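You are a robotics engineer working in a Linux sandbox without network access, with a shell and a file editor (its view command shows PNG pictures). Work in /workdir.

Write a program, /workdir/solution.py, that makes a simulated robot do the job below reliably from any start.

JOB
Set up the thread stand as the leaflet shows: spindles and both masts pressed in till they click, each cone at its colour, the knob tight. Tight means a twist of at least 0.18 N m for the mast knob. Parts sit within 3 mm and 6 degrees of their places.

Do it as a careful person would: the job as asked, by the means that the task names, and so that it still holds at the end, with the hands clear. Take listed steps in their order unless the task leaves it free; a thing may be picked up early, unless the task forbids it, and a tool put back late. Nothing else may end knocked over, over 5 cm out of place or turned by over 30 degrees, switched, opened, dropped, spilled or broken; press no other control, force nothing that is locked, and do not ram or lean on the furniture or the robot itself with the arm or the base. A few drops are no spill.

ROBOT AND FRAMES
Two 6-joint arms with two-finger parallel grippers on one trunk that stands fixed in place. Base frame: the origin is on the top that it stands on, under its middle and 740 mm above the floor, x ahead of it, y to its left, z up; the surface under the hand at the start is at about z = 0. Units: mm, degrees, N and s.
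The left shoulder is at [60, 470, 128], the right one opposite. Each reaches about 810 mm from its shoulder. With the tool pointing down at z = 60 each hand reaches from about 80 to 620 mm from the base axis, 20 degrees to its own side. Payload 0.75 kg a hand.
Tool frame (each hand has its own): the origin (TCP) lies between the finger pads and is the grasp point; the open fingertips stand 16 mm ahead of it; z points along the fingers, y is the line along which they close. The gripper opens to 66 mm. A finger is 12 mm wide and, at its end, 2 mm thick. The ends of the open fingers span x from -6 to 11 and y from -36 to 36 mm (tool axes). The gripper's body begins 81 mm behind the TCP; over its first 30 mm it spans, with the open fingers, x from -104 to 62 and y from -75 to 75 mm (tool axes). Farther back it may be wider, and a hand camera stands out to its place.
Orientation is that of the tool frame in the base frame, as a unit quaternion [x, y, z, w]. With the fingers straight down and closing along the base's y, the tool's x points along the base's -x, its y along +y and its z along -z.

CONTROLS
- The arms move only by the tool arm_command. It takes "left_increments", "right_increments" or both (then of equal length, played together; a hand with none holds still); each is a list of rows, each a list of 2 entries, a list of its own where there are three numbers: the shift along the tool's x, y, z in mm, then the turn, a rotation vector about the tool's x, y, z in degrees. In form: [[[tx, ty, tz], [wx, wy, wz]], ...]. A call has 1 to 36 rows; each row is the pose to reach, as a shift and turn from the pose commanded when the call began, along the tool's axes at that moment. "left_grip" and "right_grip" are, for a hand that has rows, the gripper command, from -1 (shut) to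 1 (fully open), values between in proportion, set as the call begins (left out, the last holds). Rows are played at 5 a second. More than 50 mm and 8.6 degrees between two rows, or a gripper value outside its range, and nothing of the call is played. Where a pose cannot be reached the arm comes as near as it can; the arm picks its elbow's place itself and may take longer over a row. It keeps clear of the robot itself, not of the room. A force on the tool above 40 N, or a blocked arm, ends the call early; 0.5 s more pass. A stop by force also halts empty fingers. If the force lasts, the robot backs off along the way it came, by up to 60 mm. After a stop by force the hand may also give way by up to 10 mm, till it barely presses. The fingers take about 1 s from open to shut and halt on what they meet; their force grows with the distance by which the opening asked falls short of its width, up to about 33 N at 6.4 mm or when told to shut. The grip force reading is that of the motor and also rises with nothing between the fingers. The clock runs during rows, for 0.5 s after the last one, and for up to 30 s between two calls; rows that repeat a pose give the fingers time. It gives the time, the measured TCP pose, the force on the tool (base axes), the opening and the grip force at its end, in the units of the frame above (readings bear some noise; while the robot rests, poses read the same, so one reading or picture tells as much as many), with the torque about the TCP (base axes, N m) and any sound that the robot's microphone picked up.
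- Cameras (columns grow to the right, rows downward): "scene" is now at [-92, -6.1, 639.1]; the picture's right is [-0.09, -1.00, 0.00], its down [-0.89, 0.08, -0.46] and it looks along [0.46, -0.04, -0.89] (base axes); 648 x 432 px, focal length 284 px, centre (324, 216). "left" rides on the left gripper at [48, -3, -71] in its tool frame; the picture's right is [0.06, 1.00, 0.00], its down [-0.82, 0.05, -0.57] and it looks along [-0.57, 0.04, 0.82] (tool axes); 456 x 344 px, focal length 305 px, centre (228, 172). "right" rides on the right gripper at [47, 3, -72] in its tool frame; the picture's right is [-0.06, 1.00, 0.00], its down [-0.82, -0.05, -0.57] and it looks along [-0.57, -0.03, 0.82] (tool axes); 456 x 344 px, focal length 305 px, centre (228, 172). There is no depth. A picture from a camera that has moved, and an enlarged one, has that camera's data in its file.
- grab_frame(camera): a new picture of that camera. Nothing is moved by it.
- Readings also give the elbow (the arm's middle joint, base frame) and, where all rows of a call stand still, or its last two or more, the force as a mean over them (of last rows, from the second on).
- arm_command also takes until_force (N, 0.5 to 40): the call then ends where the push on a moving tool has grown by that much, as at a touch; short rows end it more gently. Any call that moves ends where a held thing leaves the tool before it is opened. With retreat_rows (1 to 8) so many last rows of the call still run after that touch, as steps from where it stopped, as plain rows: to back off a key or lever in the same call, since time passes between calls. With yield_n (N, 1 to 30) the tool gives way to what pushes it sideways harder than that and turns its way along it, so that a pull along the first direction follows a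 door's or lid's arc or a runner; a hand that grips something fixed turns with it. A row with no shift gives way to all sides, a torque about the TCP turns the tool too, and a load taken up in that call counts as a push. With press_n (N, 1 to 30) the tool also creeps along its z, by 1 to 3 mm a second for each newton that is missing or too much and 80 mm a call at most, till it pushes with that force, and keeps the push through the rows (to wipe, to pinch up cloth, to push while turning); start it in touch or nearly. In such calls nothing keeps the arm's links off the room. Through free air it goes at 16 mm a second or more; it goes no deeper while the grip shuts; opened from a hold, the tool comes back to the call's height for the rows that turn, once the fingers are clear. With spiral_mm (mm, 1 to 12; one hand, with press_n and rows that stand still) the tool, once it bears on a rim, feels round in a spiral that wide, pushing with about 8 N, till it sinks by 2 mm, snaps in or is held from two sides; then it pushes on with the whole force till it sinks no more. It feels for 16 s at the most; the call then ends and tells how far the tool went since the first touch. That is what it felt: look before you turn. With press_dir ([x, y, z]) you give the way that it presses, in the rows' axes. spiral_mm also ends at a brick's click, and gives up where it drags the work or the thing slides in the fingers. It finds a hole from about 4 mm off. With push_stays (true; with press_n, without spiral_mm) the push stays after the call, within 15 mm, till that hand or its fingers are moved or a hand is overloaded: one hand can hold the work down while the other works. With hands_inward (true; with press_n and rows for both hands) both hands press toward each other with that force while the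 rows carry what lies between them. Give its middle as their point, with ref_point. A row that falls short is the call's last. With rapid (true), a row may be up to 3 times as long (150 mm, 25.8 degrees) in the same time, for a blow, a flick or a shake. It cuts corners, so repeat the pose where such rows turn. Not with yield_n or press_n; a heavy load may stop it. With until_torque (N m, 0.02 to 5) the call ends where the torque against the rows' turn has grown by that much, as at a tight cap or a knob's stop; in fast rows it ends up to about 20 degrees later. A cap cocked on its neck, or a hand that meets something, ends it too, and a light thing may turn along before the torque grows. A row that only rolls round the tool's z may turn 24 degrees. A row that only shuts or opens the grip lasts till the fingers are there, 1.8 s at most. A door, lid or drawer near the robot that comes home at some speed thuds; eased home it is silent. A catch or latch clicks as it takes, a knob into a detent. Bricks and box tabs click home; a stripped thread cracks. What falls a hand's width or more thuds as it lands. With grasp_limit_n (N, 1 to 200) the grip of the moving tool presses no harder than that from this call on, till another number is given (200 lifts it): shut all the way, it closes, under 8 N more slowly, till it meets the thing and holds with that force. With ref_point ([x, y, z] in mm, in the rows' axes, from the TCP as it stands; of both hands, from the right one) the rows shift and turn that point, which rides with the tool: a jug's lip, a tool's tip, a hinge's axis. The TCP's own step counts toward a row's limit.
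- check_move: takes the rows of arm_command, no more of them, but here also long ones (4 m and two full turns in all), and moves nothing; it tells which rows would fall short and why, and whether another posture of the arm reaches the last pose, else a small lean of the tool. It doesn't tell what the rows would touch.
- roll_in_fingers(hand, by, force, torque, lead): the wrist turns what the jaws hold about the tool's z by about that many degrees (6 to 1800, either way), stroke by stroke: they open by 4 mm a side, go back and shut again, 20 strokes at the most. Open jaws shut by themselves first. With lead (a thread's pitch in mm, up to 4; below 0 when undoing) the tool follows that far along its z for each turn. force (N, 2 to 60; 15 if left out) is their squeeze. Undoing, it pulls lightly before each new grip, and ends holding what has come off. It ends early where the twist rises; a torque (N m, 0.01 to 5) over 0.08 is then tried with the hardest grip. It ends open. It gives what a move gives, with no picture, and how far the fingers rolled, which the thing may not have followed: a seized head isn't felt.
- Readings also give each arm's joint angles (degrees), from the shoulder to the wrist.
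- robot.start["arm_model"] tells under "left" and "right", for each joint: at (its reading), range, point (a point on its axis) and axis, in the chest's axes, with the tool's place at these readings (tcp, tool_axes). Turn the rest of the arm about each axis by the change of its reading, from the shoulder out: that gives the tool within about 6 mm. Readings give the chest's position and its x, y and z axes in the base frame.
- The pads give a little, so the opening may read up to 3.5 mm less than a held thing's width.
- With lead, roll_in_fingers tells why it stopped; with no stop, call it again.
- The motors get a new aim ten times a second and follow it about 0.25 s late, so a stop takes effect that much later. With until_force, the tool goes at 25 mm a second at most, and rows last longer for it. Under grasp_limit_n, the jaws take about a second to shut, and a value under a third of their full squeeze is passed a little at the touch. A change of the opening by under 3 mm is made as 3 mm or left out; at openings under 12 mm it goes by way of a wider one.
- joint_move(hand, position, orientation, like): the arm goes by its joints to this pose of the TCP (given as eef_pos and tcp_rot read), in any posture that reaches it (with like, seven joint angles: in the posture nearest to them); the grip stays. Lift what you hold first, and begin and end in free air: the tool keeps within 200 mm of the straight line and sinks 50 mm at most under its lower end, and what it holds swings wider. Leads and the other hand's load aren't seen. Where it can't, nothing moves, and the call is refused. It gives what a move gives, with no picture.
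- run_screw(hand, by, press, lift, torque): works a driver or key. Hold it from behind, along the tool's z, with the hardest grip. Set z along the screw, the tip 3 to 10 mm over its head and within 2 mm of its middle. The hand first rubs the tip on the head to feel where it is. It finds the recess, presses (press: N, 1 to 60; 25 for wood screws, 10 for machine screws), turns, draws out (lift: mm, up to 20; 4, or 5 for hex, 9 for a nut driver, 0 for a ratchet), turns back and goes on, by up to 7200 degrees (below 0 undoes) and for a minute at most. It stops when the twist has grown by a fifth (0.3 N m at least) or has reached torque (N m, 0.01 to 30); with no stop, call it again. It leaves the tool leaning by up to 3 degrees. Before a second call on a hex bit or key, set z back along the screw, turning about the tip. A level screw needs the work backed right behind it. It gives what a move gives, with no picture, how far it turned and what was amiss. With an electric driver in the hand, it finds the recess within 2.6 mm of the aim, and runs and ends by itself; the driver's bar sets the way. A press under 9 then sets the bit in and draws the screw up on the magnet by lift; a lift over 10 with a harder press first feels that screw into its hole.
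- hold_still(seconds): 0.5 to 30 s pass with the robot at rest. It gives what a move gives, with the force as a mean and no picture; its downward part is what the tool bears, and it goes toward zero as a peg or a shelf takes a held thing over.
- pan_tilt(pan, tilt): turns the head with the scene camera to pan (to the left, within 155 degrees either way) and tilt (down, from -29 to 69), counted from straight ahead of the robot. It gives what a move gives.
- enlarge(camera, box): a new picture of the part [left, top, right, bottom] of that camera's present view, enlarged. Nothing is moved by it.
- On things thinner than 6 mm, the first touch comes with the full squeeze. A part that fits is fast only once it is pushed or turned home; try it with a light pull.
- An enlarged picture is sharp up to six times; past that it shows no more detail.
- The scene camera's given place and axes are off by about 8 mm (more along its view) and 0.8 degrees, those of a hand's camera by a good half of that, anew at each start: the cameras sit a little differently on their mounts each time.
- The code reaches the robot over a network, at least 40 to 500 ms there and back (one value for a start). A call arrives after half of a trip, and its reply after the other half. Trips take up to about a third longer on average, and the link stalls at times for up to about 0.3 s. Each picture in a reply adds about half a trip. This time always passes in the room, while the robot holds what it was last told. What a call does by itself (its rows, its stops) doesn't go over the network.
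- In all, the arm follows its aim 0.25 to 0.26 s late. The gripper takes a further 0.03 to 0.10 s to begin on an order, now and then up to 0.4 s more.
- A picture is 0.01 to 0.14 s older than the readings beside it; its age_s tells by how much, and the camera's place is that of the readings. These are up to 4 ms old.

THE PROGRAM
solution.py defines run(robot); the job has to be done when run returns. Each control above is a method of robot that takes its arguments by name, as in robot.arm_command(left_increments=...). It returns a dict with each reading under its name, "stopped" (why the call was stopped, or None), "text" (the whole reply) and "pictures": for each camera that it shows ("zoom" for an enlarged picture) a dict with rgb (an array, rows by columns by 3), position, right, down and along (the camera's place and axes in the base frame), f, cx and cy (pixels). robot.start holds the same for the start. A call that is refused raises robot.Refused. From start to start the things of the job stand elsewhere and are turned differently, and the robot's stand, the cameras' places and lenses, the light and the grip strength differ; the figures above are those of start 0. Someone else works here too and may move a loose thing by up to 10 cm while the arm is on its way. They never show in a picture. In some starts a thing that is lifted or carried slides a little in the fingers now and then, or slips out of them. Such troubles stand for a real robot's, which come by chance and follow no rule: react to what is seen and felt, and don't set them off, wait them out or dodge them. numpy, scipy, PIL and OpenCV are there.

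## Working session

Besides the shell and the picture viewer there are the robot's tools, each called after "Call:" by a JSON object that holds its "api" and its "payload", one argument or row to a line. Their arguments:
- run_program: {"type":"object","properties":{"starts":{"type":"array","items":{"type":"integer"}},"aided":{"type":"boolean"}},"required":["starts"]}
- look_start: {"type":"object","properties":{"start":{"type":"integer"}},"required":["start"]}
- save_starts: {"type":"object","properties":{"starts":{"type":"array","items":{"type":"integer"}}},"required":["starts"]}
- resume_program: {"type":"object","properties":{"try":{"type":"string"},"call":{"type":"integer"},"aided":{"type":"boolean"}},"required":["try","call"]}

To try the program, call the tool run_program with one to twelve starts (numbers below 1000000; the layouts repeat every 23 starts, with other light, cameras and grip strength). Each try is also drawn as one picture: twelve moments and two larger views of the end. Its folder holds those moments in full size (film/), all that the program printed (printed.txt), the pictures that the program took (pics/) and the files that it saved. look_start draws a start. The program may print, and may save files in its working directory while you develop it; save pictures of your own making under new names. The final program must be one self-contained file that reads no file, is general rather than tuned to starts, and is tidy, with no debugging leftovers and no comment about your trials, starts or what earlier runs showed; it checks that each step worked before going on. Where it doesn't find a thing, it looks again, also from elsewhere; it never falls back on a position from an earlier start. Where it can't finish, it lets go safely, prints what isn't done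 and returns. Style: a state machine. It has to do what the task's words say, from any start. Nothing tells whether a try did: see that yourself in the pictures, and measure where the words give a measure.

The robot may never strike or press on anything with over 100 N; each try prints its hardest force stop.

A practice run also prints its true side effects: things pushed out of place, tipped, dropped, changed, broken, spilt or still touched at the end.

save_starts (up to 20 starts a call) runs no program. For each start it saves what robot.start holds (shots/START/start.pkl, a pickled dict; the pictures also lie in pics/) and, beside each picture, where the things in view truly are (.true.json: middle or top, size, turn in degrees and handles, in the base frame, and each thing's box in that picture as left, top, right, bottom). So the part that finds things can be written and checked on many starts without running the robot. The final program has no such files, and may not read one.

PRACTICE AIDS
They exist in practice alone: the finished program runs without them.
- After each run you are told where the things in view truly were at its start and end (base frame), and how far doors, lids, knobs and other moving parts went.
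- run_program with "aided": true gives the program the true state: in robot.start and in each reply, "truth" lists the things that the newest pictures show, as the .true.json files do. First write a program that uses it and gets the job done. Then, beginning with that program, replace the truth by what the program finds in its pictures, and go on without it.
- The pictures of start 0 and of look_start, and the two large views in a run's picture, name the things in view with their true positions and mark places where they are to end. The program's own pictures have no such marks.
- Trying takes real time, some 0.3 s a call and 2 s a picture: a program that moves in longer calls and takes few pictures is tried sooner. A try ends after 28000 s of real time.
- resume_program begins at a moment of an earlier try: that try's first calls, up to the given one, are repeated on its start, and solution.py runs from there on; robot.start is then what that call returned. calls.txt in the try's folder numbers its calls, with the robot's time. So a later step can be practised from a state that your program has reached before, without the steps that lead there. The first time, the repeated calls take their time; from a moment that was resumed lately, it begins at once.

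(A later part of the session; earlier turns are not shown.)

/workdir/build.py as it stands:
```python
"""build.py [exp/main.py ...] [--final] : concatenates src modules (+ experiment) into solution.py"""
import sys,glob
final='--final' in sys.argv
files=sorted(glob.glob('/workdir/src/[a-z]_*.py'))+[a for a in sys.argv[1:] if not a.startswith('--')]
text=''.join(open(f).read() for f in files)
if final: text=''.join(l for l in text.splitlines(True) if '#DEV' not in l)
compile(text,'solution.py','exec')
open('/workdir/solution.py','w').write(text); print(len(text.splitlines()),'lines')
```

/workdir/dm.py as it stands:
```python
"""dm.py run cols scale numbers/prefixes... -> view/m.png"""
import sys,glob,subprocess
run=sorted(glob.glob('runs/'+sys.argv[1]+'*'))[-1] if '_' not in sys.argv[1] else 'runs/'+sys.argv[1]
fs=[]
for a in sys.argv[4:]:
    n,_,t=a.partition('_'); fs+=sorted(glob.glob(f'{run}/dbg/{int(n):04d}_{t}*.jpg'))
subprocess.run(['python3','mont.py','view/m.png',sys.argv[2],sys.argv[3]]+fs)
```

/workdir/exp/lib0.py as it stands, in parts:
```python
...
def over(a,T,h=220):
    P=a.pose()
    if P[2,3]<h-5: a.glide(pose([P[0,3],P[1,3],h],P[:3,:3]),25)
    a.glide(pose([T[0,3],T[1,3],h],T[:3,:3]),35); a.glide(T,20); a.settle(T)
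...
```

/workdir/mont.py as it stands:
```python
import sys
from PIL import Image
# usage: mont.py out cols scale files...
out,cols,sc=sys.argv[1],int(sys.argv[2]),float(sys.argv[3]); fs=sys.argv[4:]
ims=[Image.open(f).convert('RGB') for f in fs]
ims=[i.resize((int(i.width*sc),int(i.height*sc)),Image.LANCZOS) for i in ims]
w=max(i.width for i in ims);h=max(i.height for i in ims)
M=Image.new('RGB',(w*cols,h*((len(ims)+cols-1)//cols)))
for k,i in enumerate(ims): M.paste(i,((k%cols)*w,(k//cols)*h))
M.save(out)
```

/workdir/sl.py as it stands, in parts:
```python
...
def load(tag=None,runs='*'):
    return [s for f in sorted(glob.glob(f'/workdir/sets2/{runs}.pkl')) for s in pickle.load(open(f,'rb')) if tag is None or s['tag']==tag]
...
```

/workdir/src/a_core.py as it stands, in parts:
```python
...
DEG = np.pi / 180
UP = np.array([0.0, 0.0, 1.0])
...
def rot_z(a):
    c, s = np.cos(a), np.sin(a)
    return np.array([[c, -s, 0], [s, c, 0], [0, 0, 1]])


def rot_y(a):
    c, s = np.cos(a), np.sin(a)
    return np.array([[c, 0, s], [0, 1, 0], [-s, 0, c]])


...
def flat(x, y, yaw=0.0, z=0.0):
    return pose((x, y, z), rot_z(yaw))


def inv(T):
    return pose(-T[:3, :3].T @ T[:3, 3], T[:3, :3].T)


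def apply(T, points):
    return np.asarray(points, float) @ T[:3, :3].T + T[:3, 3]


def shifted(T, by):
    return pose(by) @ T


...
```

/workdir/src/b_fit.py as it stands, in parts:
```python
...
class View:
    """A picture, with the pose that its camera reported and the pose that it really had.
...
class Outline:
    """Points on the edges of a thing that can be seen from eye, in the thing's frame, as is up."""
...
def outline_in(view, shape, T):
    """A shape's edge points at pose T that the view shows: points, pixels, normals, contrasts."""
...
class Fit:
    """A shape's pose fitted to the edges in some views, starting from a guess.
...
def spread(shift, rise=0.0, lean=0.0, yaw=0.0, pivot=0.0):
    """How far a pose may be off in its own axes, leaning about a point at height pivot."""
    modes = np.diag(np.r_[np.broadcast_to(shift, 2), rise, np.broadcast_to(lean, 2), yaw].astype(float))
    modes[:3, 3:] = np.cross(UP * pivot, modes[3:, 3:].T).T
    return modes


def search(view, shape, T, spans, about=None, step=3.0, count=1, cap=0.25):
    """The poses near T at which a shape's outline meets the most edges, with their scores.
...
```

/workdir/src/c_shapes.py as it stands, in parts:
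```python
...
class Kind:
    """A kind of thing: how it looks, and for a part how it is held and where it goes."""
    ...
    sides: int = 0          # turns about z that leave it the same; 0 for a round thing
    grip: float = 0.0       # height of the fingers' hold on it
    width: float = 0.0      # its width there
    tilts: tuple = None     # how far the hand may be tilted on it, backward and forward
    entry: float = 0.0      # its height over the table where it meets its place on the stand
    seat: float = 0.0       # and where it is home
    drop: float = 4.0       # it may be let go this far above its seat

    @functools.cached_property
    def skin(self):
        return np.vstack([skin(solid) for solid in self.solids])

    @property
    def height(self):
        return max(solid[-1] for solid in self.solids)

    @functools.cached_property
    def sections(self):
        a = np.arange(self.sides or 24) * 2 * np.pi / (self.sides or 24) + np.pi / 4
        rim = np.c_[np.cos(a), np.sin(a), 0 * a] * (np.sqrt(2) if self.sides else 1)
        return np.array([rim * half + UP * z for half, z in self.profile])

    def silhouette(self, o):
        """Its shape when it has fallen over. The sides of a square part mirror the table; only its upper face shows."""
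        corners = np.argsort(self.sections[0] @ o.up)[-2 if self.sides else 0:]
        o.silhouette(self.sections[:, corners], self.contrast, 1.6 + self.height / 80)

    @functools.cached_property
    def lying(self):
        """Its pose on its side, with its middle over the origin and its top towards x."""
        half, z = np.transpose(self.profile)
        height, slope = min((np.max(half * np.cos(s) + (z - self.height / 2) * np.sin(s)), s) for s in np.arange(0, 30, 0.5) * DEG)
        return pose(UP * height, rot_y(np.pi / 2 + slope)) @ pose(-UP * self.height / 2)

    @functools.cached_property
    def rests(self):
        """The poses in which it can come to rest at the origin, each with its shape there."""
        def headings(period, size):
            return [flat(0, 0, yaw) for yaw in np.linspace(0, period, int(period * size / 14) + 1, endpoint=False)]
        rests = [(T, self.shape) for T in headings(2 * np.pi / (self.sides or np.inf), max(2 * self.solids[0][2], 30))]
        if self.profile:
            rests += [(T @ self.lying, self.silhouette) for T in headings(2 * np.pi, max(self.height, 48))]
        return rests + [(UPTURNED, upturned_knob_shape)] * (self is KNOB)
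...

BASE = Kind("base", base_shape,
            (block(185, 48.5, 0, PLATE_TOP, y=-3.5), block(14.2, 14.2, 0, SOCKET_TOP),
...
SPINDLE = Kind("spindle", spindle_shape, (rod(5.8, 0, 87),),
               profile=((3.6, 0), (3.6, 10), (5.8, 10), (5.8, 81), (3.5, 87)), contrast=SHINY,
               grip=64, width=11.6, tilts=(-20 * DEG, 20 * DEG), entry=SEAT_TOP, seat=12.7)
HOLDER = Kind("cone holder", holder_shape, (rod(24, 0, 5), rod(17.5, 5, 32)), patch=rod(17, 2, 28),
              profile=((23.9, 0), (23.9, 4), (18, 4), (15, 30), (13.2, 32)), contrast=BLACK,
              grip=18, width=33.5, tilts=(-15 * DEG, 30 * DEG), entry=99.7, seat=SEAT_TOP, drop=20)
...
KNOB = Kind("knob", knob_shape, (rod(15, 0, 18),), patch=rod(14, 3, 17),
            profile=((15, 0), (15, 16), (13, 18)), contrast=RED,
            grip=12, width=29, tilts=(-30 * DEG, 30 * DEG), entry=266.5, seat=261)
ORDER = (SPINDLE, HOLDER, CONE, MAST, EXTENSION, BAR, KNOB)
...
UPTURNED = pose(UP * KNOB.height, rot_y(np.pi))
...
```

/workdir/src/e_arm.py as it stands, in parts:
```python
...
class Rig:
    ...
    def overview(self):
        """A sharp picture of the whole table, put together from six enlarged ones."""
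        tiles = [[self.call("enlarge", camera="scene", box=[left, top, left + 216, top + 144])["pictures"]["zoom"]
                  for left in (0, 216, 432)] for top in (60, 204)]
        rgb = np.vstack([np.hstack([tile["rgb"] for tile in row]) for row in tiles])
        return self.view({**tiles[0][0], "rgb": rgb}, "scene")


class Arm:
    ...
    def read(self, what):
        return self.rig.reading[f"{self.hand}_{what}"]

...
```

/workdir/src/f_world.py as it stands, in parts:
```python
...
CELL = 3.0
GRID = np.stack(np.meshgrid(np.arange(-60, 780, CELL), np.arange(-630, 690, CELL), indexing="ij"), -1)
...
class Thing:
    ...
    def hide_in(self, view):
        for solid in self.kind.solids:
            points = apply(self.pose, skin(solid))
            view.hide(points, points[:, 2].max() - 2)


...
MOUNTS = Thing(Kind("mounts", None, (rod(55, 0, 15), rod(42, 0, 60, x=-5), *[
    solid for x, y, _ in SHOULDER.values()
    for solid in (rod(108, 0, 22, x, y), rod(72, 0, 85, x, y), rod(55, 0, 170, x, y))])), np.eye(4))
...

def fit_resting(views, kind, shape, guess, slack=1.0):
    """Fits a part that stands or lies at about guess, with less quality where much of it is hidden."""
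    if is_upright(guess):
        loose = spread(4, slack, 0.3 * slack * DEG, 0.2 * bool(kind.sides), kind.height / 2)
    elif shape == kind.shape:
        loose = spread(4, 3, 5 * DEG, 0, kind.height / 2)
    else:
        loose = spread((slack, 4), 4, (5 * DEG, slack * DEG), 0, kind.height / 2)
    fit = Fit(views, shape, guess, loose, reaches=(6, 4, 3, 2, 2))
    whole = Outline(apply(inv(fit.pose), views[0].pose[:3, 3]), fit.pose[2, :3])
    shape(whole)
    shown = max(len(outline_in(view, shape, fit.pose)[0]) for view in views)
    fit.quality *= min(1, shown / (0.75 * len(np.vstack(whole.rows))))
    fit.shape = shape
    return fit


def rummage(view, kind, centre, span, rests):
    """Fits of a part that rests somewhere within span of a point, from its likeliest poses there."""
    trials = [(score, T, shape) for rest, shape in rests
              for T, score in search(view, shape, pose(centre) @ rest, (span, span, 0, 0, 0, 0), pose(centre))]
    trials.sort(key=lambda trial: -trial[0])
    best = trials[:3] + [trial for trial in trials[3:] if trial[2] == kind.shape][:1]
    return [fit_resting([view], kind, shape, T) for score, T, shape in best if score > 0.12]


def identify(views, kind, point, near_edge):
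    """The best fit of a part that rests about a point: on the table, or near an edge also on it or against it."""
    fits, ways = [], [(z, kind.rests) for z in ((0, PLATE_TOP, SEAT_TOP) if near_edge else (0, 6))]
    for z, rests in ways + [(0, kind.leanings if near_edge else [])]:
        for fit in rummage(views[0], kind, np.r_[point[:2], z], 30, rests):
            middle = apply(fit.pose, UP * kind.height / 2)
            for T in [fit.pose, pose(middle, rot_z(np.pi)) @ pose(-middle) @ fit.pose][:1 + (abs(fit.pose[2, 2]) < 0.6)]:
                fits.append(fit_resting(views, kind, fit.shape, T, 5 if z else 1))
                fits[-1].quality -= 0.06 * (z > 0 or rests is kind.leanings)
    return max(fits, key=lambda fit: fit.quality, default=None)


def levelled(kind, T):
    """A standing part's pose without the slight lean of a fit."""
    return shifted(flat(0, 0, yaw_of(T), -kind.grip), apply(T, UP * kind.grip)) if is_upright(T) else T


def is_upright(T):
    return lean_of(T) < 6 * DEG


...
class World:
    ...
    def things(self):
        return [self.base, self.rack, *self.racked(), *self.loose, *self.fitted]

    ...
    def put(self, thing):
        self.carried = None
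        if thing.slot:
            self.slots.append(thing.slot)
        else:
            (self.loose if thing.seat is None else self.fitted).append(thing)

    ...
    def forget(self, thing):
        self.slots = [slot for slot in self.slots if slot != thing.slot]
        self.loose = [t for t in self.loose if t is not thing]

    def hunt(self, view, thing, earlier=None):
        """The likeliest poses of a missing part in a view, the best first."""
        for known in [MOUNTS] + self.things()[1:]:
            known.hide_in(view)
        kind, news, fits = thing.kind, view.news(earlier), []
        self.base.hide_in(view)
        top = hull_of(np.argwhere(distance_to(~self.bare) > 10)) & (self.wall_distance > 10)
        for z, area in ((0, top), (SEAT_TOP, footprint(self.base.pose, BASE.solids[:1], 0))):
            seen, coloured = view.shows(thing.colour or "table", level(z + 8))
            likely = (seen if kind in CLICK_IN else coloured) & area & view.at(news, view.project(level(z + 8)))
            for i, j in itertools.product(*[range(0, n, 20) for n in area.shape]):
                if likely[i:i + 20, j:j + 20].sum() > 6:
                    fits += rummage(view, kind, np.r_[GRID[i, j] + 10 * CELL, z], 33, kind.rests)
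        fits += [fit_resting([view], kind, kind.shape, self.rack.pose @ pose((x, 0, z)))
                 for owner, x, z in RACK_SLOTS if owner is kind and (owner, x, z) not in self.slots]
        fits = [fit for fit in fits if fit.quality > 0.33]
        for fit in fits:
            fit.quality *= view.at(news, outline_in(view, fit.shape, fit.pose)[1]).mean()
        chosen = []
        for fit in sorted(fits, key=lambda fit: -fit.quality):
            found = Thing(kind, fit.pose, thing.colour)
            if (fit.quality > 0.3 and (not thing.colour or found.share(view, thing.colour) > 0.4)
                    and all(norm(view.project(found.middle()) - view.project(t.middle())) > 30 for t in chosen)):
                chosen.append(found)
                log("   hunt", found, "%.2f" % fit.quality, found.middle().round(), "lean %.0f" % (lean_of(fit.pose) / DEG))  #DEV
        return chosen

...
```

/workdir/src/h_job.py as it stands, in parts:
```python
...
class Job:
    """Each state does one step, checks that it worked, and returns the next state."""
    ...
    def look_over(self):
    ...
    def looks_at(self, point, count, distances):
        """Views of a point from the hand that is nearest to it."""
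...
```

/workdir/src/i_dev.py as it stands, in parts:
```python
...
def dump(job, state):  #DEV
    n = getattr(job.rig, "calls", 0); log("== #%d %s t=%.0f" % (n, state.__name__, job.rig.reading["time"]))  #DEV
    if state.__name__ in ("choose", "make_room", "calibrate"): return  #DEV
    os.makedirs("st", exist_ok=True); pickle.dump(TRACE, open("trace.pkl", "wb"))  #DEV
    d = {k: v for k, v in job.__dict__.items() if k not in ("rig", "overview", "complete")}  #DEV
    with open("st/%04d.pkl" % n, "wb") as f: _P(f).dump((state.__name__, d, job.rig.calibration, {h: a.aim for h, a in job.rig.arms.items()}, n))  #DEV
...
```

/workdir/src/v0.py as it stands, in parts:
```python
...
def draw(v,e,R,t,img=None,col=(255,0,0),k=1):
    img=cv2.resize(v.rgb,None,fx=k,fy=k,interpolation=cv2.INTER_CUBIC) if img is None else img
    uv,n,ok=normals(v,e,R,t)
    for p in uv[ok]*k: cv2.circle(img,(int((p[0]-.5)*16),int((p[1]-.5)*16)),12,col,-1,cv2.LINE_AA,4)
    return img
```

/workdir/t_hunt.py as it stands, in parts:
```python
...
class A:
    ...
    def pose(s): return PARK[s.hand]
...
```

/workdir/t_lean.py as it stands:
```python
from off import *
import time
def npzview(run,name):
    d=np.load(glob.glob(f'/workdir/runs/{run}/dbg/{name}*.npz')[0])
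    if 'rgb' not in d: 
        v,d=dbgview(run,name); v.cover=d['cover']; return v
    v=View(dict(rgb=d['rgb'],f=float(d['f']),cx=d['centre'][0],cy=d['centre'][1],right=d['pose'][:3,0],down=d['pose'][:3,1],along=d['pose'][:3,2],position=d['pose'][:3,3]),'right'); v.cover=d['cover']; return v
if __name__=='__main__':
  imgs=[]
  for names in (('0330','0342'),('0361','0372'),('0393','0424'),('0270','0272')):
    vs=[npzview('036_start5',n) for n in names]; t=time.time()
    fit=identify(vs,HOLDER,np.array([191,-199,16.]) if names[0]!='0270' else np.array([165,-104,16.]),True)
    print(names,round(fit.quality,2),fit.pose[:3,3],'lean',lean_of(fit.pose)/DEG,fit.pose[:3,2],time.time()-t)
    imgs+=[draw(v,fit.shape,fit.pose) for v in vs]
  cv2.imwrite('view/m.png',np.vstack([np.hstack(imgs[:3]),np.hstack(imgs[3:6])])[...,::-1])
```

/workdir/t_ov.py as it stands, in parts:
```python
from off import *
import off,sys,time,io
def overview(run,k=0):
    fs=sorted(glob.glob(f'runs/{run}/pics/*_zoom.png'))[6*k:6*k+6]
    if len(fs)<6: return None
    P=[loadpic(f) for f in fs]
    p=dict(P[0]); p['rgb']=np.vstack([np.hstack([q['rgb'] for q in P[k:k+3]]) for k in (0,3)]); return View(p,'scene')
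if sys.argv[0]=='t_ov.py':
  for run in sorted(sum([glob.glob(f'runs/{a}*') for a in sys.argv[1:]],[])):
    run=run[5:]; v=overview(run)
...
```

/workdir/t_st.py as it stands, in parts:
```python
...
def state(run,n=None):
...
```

```bash
cd /workdir && rm resume.pkl; grep -E "^SETBACK|^pick|hunt sp|examine|placed|spindle q" runs/040_start114/log.txt | cut -c1-150 | head -48; python3 dm.py 040_start114 4 0.7 $(ls runs/040_start114/dbg | grep examine | grep jpg | cut -c1-4 | uniq | head -12)
```

```text
   hunt spindle 0.83 [ 458. -248.    6.] lean 90
   hunt spindle 0.71 [574. 186.   6.] lean 90
   hunt spindle 0.65 [582. 142.   6.] lean 90
   hunt spindle 0.61 [ 337. -236.   29.] lean 90
   hunt spindle 0.58 [538. 322.   6.] lean 90
   hunt spindle 0.56 [ 328. -315.    6.] lean 90
   hunt spindle 0.52 [ 328. -132.   29.] lean 90
   hunt spindle 0.51 [716.  34.   6.] lean 90
   hunt spindle 0.51 [557.  98.  44.] lean 0
   hunt spindle 0.49 [540. 446.   6.] lean 90
   hunt spindle 0.48 [ 315. -169.   29.] lean 90
   hunt spindle 0.48 [299.  28.  29.] lean 90
   hunt spindle 0.47 [ 224. -186.   29.] lean 90
   hunt spindle 0.45 [583.  62.   6.] lean 90
   hunt spindle 0.45 [345.  43.  29.] lean 90
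   hunt spindle 0.44 [540. 270.   6.] lean 90
   hunt spindle 0.44 [660. 509.   6.] lean 90
   hunt spindle 0.44 [ 224. -282.   29.] lean 90
   hunt spindle 0.43 [ 281. -263.   29.] lean 90
   hunt spindle 0.43 [ 242. -139.   29.] lean 90
   hunt spindle 0.42 [373.  -7.  29.] lean 90
   hunt spindle 0.42 [488. 655.   6.] lean 90
   hunt spindle 0.41 [287.  -3.  29.] lean 90
   hunt spindle 0.41 [ 722. -536.    6.] lean 90
   hunt spindle 0.41 [584.  26.  44.] lean 0
   hunt spindle 0.41 [ 202. -239.   29.] lean 90
   hunt spindle 0.40 [348. -76.  29.] lean 90
   hunt spindle 0.38 [405. 653.   6.] lean 90
   hunt spindle 0.38 [319. 651.   6.] lean 90
   hunt spindle 0.38 [280. 650.   6.] lean 90
   hunt spindle 0.37 [579. 658.   6.] lean 90
   hunt spindle 0.36 [244. 649.   6.] lean 90
   hunt spindle 0.34 [544. 214.  44.] lean 0
   hunt spindle 0.33 [ 662. -537.    6.] lean 90
   hunt spindle 0.32 [262. -75.  29.] lean 90
   hunt spindle 0.31 [ 570. -573.    6.] lean 90
   hunt spindle 0.30 [ 602. -537.    6.] lean 90
   #127 examine_spindle q=0.18 n=31 d [ 0.   0.7  8.5 57.  -0.   0.1] at [ 425.8 -234.1    5.7]
   #129 examine_spindle q=0.18 n=31 d [ 0.   0.7  8.5 57.  -0.   0.1] at [ 425.8 -234.1    5.7]
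   #127 examine_extension q=0.38 n=50 d [  -4.7  -68.9   55.9 -125.1    0.9   -1.9] at [ 443.  -316.5   10.4]
   #129 examine_extension q=0.38 n=50 d [  -4.7  -68.9   55.9 -125.1    0.9   -1.9] at [ 443.  -316.5   10.4]
   #132 examine_spindle q=0.46 n=73 d [-12.1  19.9 -12.1   5.2   1.5   0.1] at [568.9 127.   17.8]
   #134 examine_spindle q=0.46 n=73 d [-12.1  19.9 -12.1   5.2   1.5   0.1] at [568.9 127.   17.8]
   #132 examine_extension q=0.52 n=89 d [  -4.4   -2.9   91.6 -177.5    0.3   -1.9] at [564.2 233.2  10.3]
   #134 examine_extension q=0.52 n=89 d [  -4.4   -2.9   91.6 -177.5    0.3   -1.9] at [564.2 233.2  10.3]
   hunt spindle 0.57 [532. 323.   6.] lean 90
   hunt spindle 0.53 [562. 153.   6.] lean 90
   hunt spindle 0.47 [558. 129.  43.] lean 0
```

View /workdir/view/m.png

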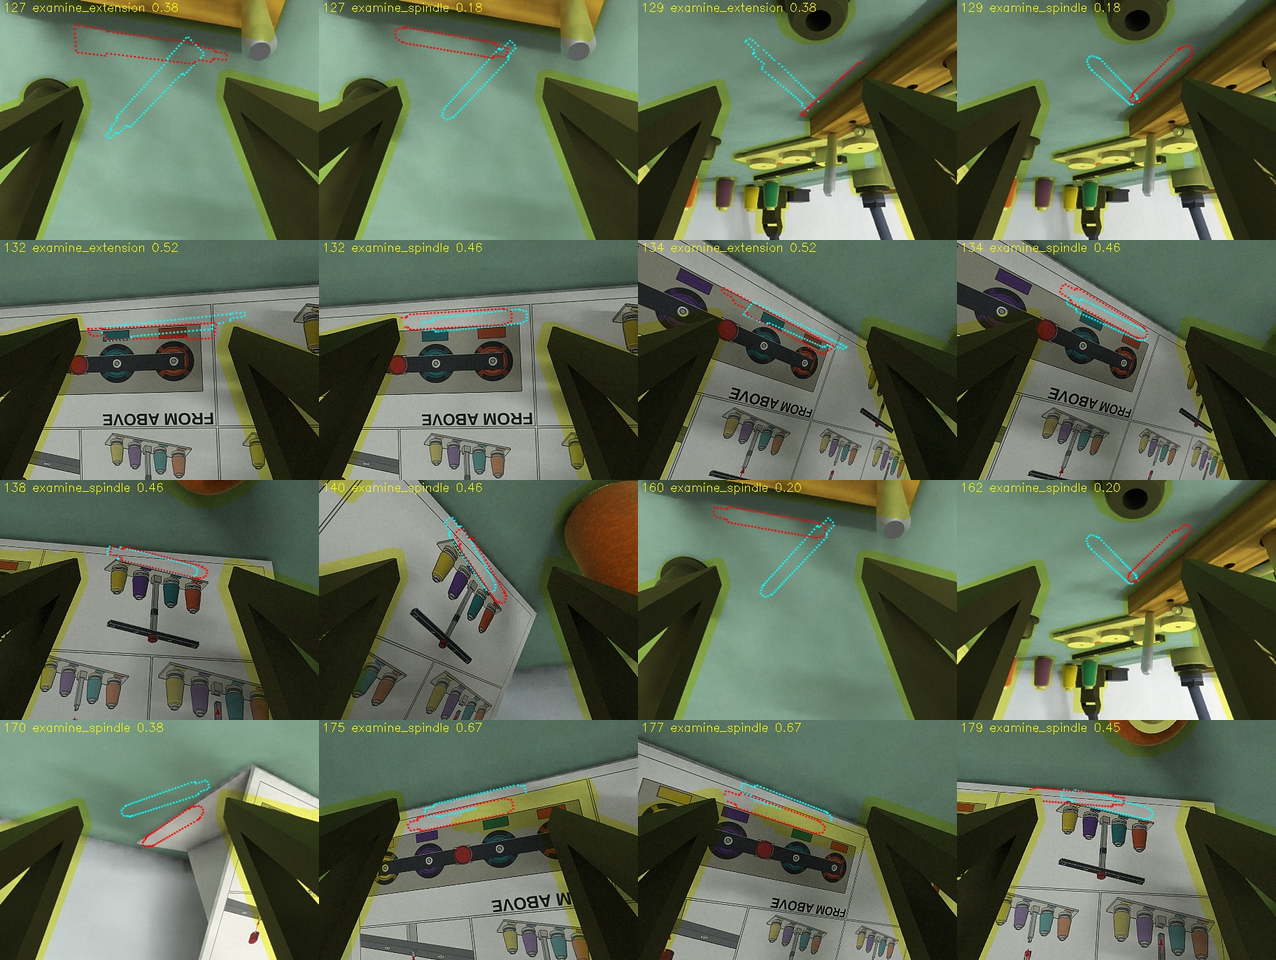

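```bash
cd /workdir
cat t_hunt.py | head -40; cat > exp/look2.py <<'EOF'


def _collect(self):
    self.look_over()
    data = dict(overview=self.overview, looks=[])
    for p in [(387, -225, 62), (335, -243, 26), (321, -316, 6), (420, -235, 20)]:
        t = Thing(SPINDLE, pose(p) @ pose(-UP * 43))
        self.world.put(t)
        views = list(self.looks_at(np.array(p, float), 3, (170, 210)))
        self.world.forget(t)
        data["looks"].append((p, views))
    for v in [self.overview] + [v for _, vs in data["looks"] for v in vs]:
        v.blurred = {}; v.__dict__.pop("colours", None)
    pickle.dump(dict(overview=self.overview.__dict__, looks=[(p, [v.__dict__ for v in vs]) for p, vs in data["looks"]]), open("looks.pkl", "wb"))
    dump(self, self.finish)
Job.survey = _collect
EOF
python3 build.py exp/look2.py; cp runs/037_start114/st/0112.pkl resume.pkl
```

```text
from t_fall import *
from t_fall2 import best
import io
from t_ov import overview
def scene(s):
    d=drops(s); v=mk(*d['overview']); w=World(); w.bare,w.wall_distance=d['bare'],d['wall']
    w.base,w.rack,w.slots=Thing(BASE,d['base'],'white'),Thing(RACK,d['rack'],'wood'),[]
    o=np.array({0:(-3,1,0),9:(1,1,0),13:(7,5,0)}[s]); T=[]
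    for t in d['truth']:
        c=np.array(t['centre'])+o
        if t['name']=='thread guide bar': T.append(Thing(BAR,fit_standing(v,BAR,flat(*c[:2],t['yaw']*DEG)).pose,'black'))
        if t['name'] not in K: continue
        k=K[t['name']]
        P=best(v,k,c)[0].pose if t['tilt'] else fit_standing(v,k,flat(*c[:2],t['yaw']*DEG,c[2]-k.height/2)).pose
        th=Thing(k,P,None if k in(SPINDLE,MAST) else 'black')
        if k is CONE: th.colour=max(SEATS,key=lambda col:th.share(v,col))
        T.append(th)
    g,sc=candidates(v,KNOB,'red',1,w.taken([w.base]))[0]; T.append(Thing(KNOB,fit_standing(v,KNOB,g).pose,'red'))
    return d,w,T
class A:
    def __init__(s,h): s.hand=h
    def pose(s): return PARK[s.hand]
    hide_in=Arm.hide_in
if sys.argv[0]=='t_hunt.py':
  for s in map(int,sys.argv[1:]):
    d,w,T=scene(s); ref=overview(f'034_start{s}'); w.find_rack(mk(*d['overview']))
    for th in T:
        if is_upright(th.pose) and th.kind in (CONE,HOLDER,BAR) : continue
        v=mk(*d['overview']); w.loose=[t for t in T if t is not th]
        for h in HANDS: A(h).hide_in(v)
        off.LOG=io.StringIO(); t0=time.time(); r=w.hunt(v,Thing(th.kind,None,th.colour),ref)
        print(s,th,th.middle().round(),'lean %.0f'%(lean_of(th.pose)/DEG),'%.0fs'%(time.time()-t0),'OK' if r and norm((r[0].middle()-th.middle())[:2])<20 else 'MISS',len(r),' |'.join(l.split(str(th))[1] for l in off.LOG.getvalue().split('\n')[:3] if l),flush=True)
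    img=v.rgb.copy(); img[v.cover>0]//=np.array([1,1,2],'u1'); cv2.imwrite(f'view/c{s}.png',img[...,::-1])
2553 lines
```

Call:
{"api": "resume_program", "payload": {
  "try": "037_start114",
  "call": 112
}}

```text
start 114: the program ran to its end; ended at 369 s after 35 calls; force stops 0; side effects: none; picture: runs/041_start114/film.png
truly, at the start (base frame, mm): thread stand base middle [357.0, 36.0, 20.0], turned -96.0 degrees; cone holder middle [481.0, -36.0, 16.0], turned -12.0 degrees; overlock cone middle [433.0, 313.0, 48.0], turned -38.0 degrees; cone holder middle [161.0, -330.0, 16.0], turned -1.0 degrees; overlock cone middle [168.0, 290.0, 48.0], turned 119.0 degrees; cone holder middle [161.0, -179.0, 16.0], turned 166.0 degrees; overlock cone middle [328.0, 300.0, 48.0], turned 93.0 degrees; cone holder middle [504.0, -339.0, 16.0], turned -119.0 degrees; overlock cone middle [187.0, 408.0, 48.0], turned 140.0 degrees; thread guide bar middle [228.0, 73.0, 7.0], turned -100.0 degrees; spindle middle [382.0, -229.0, 59.0], turned -84.0 degrees; spindle middle [386.0, -267.0, 59.0], turned -84.0 degrees; spindle middle [390.0, -305.0, 59.0], turned -84.0 degrees; spindle middle [395.0, -343.0, 59.0], turned -84.0 degrees; lower mast middle [399.0, -382.0, 83.0], turned -84.0 degrees; mast extension middle [248.0, -232.0, 58.0], turned -116.0 degrees
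truly, at the end (base frame, mm): thread stand base middle [298.0, -130.0, 20.0], turned -111.0 degrees; cone holder middle [481.0, -36.0, 16.0], turned -12.0 degrees; overlock cone middle [433.0, 313.0, 48.0], turned -38.0 degrees; cone holder middle [161.0, -330.0, 16.0], turned -1.0 degrees; overlock cone middle [168.0, 290.0, 48.0], turned 119.0 degrees; cone holder middle [161.0, -179.0, 16.0], turned 166.0 degrees; overlock cone middle [328.0, 300.0, 48.0], turned 93.0 degrees; cone holder middle [504.0, -339.0, 16.0], turned -119.0 degrees; overlock cone middle [187.0, 408.0, 48.0], turned 140.0 degrees; thread guide bar middle [228.0, 73.0, 7.0], turned -100.0 degrees; spindle middle [387.0, -225.0, 62.0], turned -122.0 degrees; spindle middle [335.0, -243.0, 26.0], turned -97.0 degrees; spindle middle [386.0, -293.0, 59.0], turned -97.0 degrees; spindle middle [321.0, -316.0, 6.0], turned 178.0 degrees; lower mast middle [401.0, -370.0, 83.0], turned -83.0 degrees; mast extension middle [300.0, -348.0, 58.0], turned 177.0 degrees
Not done: 4 x spindle, 4 x cone holder, 4 x cone, 1 x lower mast, 1 x mast extension, 1 x guide bar, 1 x knob
```

```bash
cd /workdir && rm resume.pkl && cat > /tmp/e7.py <<'EOF'
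import sys; sys.path.insert(0,'/workdir')
from ed import edit
s=open('/workdir/src/c_shapes.py').read()
a=s.index('    @functools.cached_property\n    def rests('); b=s.index('BASE = Kind(')
s=s[:a]+'''    @functools.cached_property
    def rests(self):
        """The poses in which it can come to rest at the origin, each with its shape there."""
        rests = [(T, self.shape) for T in turned_round(max(2 * self.solids[0][2], 30), self.sides or np.inf)]
        if self.profile:
            rests += [(T @ self.lying, self.silhouette) for T in turned_round(max(self.height, 48))]
        return rests + [(UPTURNED, upturned_knob_shape)] * (self is KNOB)

    @functools.cached_property
    def tumbles(self):
        """Likewise for when it has come down on something else, at any slant."""
        tumbles = []
        for lean in np.array([0, 13, 27, 50, 72, 90, 108]) * DEG if self.profile else ():
            slanted = pose(R=rot_y(lean)) @ pose(-UP * self.height / 2)
            slanted = shifted(slanted, -UP * apply(slanted, self.sections)[..., 2].min())
            tumbles += [(T @ slanted, self.shape if lean < 30 * DEG else self.silhouette)
                        for T in turned_round(max(self.height, 64) * np.sin(lean))]
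        return tumbles


def turned_round(size, sides=1):
    """Turns about z, so close together that no heading of a thing of this size is missed."""
    period = 2 * np.pi / sides
    return [flat(0, 0, yaw) for yaw in np.linspace(0, period, int(period * size / 14) + 1, endpoint=False)]


'''+s[b:]
open('/workdir/src/c_shapes.py','w').write(s)
s=open('/workdir/src/f_world.py').read()
a=s.index('def fit_resting('); b=s.index('def levelled(')
s=s[:a]+'''def fit_resting(views, kind, shape, guess, slack=1.0):
    """Fits a part that stands or lies at about guess, with less quality where much of it is hidden."""
    if is_upright(guess):
        loose = spread(4, slack, 0.3 * slack ** 2 * DEG, 0.2 * bool(kind.sides), kind.height / 2)
    else:
        loose = spread((slack, 4), 4, (5 * DEG, slack * DEG), 0, kind.height / 2)
    fit = Fit(views, shape, guess, loose, reaches=(4 + 2 * slack, 6, 4, 3, 2, 2)[slack == 1:])
    whole = Outline(apply(inv(fit.pose), views[0].pose[:3, 3]), fit.pose[2, :3])
    shape(whole)
    shown = max(len(outline_in(view, shape, fit.pose)[0]) for view in views)
    fit.quality *= min(1, shown / (0.75 * len(np.vstack(whole.rows))))
    fit.shape = shape
    return fit


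def rummage(view, rests, centre, span):
    """For each of these rests, its likeliest place within span of a point: (score, pose, shape), the best first."""
    trials = [(score, T, shape) for rest, shape in rests
              for T, score in search(view, shape, pose(centre) @ rest, (span, span, 0, 0, 0, 0), pose(centre))]
    return sorted(trials, key=lambda trial: -trial[0])


def fits_about(view, kind, centre, span):
    """Fits of a part that stands or lies within span of a point, from its likeliest poses there."""
    trials = rummage(view, kind.rests, centre, span)
    best = trials[:3] + [trial for trial in trials[3:] if trial[2] == kind.shape][:1]
    return [fit_resting([view], kind, shape, T) for score, T, shape in best if score > 0.12]


def either_way(kind, T):
    """A fallen part's pose, and the same with its ends changed over."""
    return [T, T @ pose(UP * kind.height, rot_y(np.pi) @ rot_z(np.pi))][:1 + (T[2, 2] < 0.8 and kind.height > 80)]


def identify(views, kind, point):
    """The best fit of a part that rests about a point: on the table, or else anyhow on top of something."""
    fits = [fit_resting(views, kind, fit.shape, T) for view in views
            for fit in fits_about(view, kind, np.r_[point[:2], 0], 30) for T in either_way(kind, fit.pose)]
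    if len(views) > 1 and max((fit.quality for fit in fits), default=0) < 0.75:
        trials = []
        for (first, second) in (views, views[::-1]):
            for score, T, shape in rummage(first, kind.tumbles, np.r_[point[:2], 10], 30)[:40]:
                middle = apply(T, UP * kind.height / 2)
                sight = pose(middle, np.linalg.svd((middle - first.pose[:3, 3])[None])[2].T)
                T, more = search(second, shape, T, (28, 2, 2, 0, 0, 0), sight)[0]
                trials.append((score + more, T, shape))
        for _, guess, shape in sorted(trials, key=lambda trial: -trial[0])[:8]:
            for T in either_way(kind, guess):
                fit = fit_resting(views, kind, shape, T, 5)
                fit.quality -= 0.08
                fits += [fit] if -3 < apply(fit.pose, kind.sections)[..., 2].min() < 30 else []
    return max(fits, key=lambda fit: fit.quality, default=None)


'''+s[b:]
s=s.replace('rummage(view, kind, np.r_[GRID[i, j] + 10 * CELL, z], 33, kind.rests)','fits_about(view, kind, np.r_[GRID[i, j] + 10 * CELL, z], 33)')
open('/workdir/src/f_world.py','w').write(s)
EOF
python3 /tmp/e7.py; cat > t_id.py <<'EOF'
from t_lean import *
from t_st import state
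import sys
def mkview(d):
    v=View.__new__(View); v.__dict__.update(d); v.cover=v.cover.copy(); v.blurred={}; return v
cases=[]
D=pickle.load(open('runs/041_start114/looks.pkl','rb')); w=state('041_start114')[1]['world']
w.slots=[s for s in w.slots if s[1] in(-1.0,77.0)]
for p,vs in D['looks'][:3]:
    for pair in ((0,1),(0,2),(1,2)):
        views=[mkview(vs[i]) for i in pair]
        for v in views:
            for k in [MOUNTS]+w.things(): k.hide_in(v)
        cases.append(('114',SPINDLE,np.array(p,float),views))
for names in (('0330','0342'),('0361','0372'),('0393','0424')):
    cases.append(('lean',HOLDER,np.array([191,-199,16.]),[npzview('036_start5',n) for n in names]))
for r in sorted(glob.glob('runs/036_*'))+['runs/040_start114']:
    fs=sorted(glob.glob(r+'/dbg/*examine*.npz')); fs=[f for f in fs if '040' not in r or 'extension' not in f][:12]
    for a,b in zip(fs[::2],fs[1::2]):
        k=[k for k in ORDER if k.name.split()[-1]==a[:-4].split('_')[-1]][0]
        cases.append((r[5:]+' '+a.split('/')[-1][:4],k,apply(np.load(a)['guess'],UP*k.height/2),[npzview(r[5:],f.split('/')[-1][:-4]) for f in (a,b)]))
if __name__=='__main__':
  imgs=[]
  for i,(name,k,p,views) in enumerate(cases):
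    if len(sys.argv)>1 and not eval(sys.argv[1]): continue
    t=time.time(); fit=identify(views,k,p)
    print(i,name,k.name,p.round(),'->',fit and ('q %.2f'%fit.quality,apply(fit.pose,UP*k.height/2).round(),fit.pose[:3,2]),'%.0fs'%(time.time()-t),flush=True)
    if fit:
        img=np.hstack([draw(v,fit.shape,fit.pose) for v in views]); cv2.putText(img,'%d %.2f'%(i,fit.quality),(5,30),0,1,(255,255,0),2); cv2.imwrite('view/id%02d.png'%i,img[...,::-1])
EOF
(python3 t_id.py 'i%2==0' > u1.txt 2>&1 & python3 t_id.py 'i%2==1' > u2.txt 2>&1; wait); cat u1.txt u2.txt | sort -n | sed 's/array//g' | cut -c1-150
```

```text
0 114 spindle [ 387. -225.   62.] -> ('q 0.46', ([ 356., -245.,   55.]), ([-0.03, -0.06,  1.  ])) 4s
1 114 spindle [ 387. -225.   62.] -> ('q 0.44', ([ 354., -243.,   31.]), ([-0.93,  0.3 , -0.24])) 4s
2 114 spindle [ 387. -225.   62.] -> ('q 0.32', ([ 354., -242.,   32.]), ([-0.93,  0.25, -0.28])) 4s
3 114 spindle [ 335. -243.   26.] -> ('q 0.77', ([ 340., -238.,   25.]), ([-0.91,  0.31, -0.28])) 8s
4 114 spindle [ 335. -243.   26.] -> ('q 0.86', ([ 339., -238.,   26.]), ([-0.91,  0.31, -0.27])) 6s
5 114 spindle [ 335. -243.   26.] -> ('q 0.71', ([ 340., -238.,   27.]), ([-0.92,  0.31, -0.24])) 6s
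6 114 spindle [ 321. -316.    6.] -> ('q 0.78', ([ 327., -312.,    6.]), ([-0.04, -1.  , -0.  ])) 1s
7 114 spindle [ 321. -316.    6.] -> ('q 0.88', ([ 326., -313.,    7.]), ([-0.04, -1.  , -0.  ])) 1s
8 114 spindle [ 321. -316.    6.] -> ('q 0.84', ([ 328., -312.,    6.]), ([ 0.07,  1.  , -0.01])) 1s
9 lean cone holder [ 191. -199.   16.] -> ('q 0.66', ([ 193., -198.,   23.]), ([-0.27,  0.05,  0.96])) 24s
10 lean cone holder [ 191. -199.   16.] -> ('q 0.80', ([ 193., -198.,   22.]), ([-0.25,  0.06,  0.97])) 25s
11 lean cone holder [ 191. -199.   16.] -> ('q 0.72', ([ 193., -198.,   22.]), ([-0.27,  0.05,  0.96])) 23s
12 036_start0 0445 lower mast [ 266. -294.    8.] -> ('q 0.97', ([ 266., -293.,    9.]), ([-0.95, -0.32, -0.  ])) 2s
13 036_start0 0469 lower mast [ 265. -294.    8.] -> ('q 0.94', ([ 266., -293.,    8.]), ([-0.95, -0.32, -0.01])) 2s
14 036_start0 0493 lower mast [ 252. -350.    8.] -> ('q 0.66', ([ 239., -303.,   10.]), ([-0.95, -0.32, -0.  ])) 15s
15 036_start0 0529 lower mast [ 265. -294.    8.] -> ('q 0.95', ([ 266., -293.,    9.]), ([-0.95, -0.32,  0.  ])) 2s
16 036_start0 0551 lower mast [ 510. -270.    8.] -> ('q 0.70', ([ 524., -282.,   14.]), ([-0.71,  0.7 ,  0.01])) 13s
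17 036_start1 0192 spindle [ 183. -155.   29.] -> ('q 0.64', ([ 195., -166.,   20.]), ([-0.7 ,  0.71, -0.06])) 6s
18 036_start4 0234 spindle [379. -28.   6.] -> ('q 0.77', ([378., -28.,   6.]), ([ 1.  , -0.05, -0.  ])) 2s
19 036_start4 0255 spindle [360. -75.   6.] -> ('q 0.81', ([360., -76.,   6.]), ([ 0.7 , -0.71, -0.  ])) 2s
20 036_start4 0280 spindle [361. -76.   6.] -> ('q 0.85', ([361., -76.,   6.]), ([ 0.71, -0.7 , -0.  ])) 2s
21 036_start4 0695 mast extension [544.  87.   9.] -> ('q 0.36', ([574.,  79.,   9.]), ([ 0.1 , -0.99, -0.02])) 9s
22 036_start4 0699 mast extension [543. 124.   9.] -> ('q 0.49', ([527., 151.,  24.]), ([ 0.32,  0.89, -0.31])) 10s
23 036_start4 0705 mast extension [535. 133.   9.] -> ('q 0.55', ([513., 151.,   9.]), ([ 0.02, -1.  ,  0.03])) 10s
24 036_start6 0145 spindle [377. -25.   6.] -> ('q 0.92', ([376., -26.,   6.]), ([ 0.67, -0.74,  0.  ])) 2s
25 036_start6 0170 spindle [380. -30.   6.] -> ('q 0.91', ([379., -30.,   7.]), ([ 0.67, -0.74,  0.  ])) 1s
26 036_start6 0196 spindle [380. -30.   6.] -> ('q 0.90', ([379., -30.,   6.]), ([ 0.67, -0.74,  0.  ])) 2s
27 036_start6 0643 mast extension [ 451. -394.    9.] -> ('q 0.63', ([ 442., -373.,    8.]), ([ 0.41, -0.91, -0.03])) 11s
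28 036_start7 0177 spindle [ 288. -162.   44.] -> ('q 0.86', ([ 315., -146.,    6.]), ([ 0.59, -0.81,  0.  ])) 1s
29 036_start7 0576 mast extension [ 233. -288.    8.] -> ('q 0.71', ([ 233., -288.,    9.]), ([-1.  , -0.06, -0.03])) 16s
30 040_start114 0127 spindle [ 458. -248.    6.] -> ('q 0.30', ([ 420., -228.,   51.]), ([-0.13,  0.13,  0.98])) 9s
31 040_start114 0132 spindle [574. 186.   6.] -> ('q 0.49', ([557., 181.,  19.]), ([ 0.19, -0.98,  0.01])) 6s
32 040_start114 0138 spindle [532. 323.   6.] -> ('q 0.46', ([532., 298.,   6.]), ([ 0.2 , -0.98, -0.  ])) 7s
33 040_start114 0160 spindle [ 457. -248.    6.] -> ('q 0.20', ([ 430., -276.,   45.]), ([-0.18,  0.95,  0.26])) 7s
34 040_start114 0170 spindle [661.  -2.   6.] -> ('q 0.31', ([649.,   4.,  33.]), ([ 0.11, -0.77,  0.63])) 4s
35 040_start114 0177 spindle [565. 140.   6.] -> ('q 0.62', ([552., 165.,  26.]), ([-0.17, -0.94,  0.29])) 3s
```

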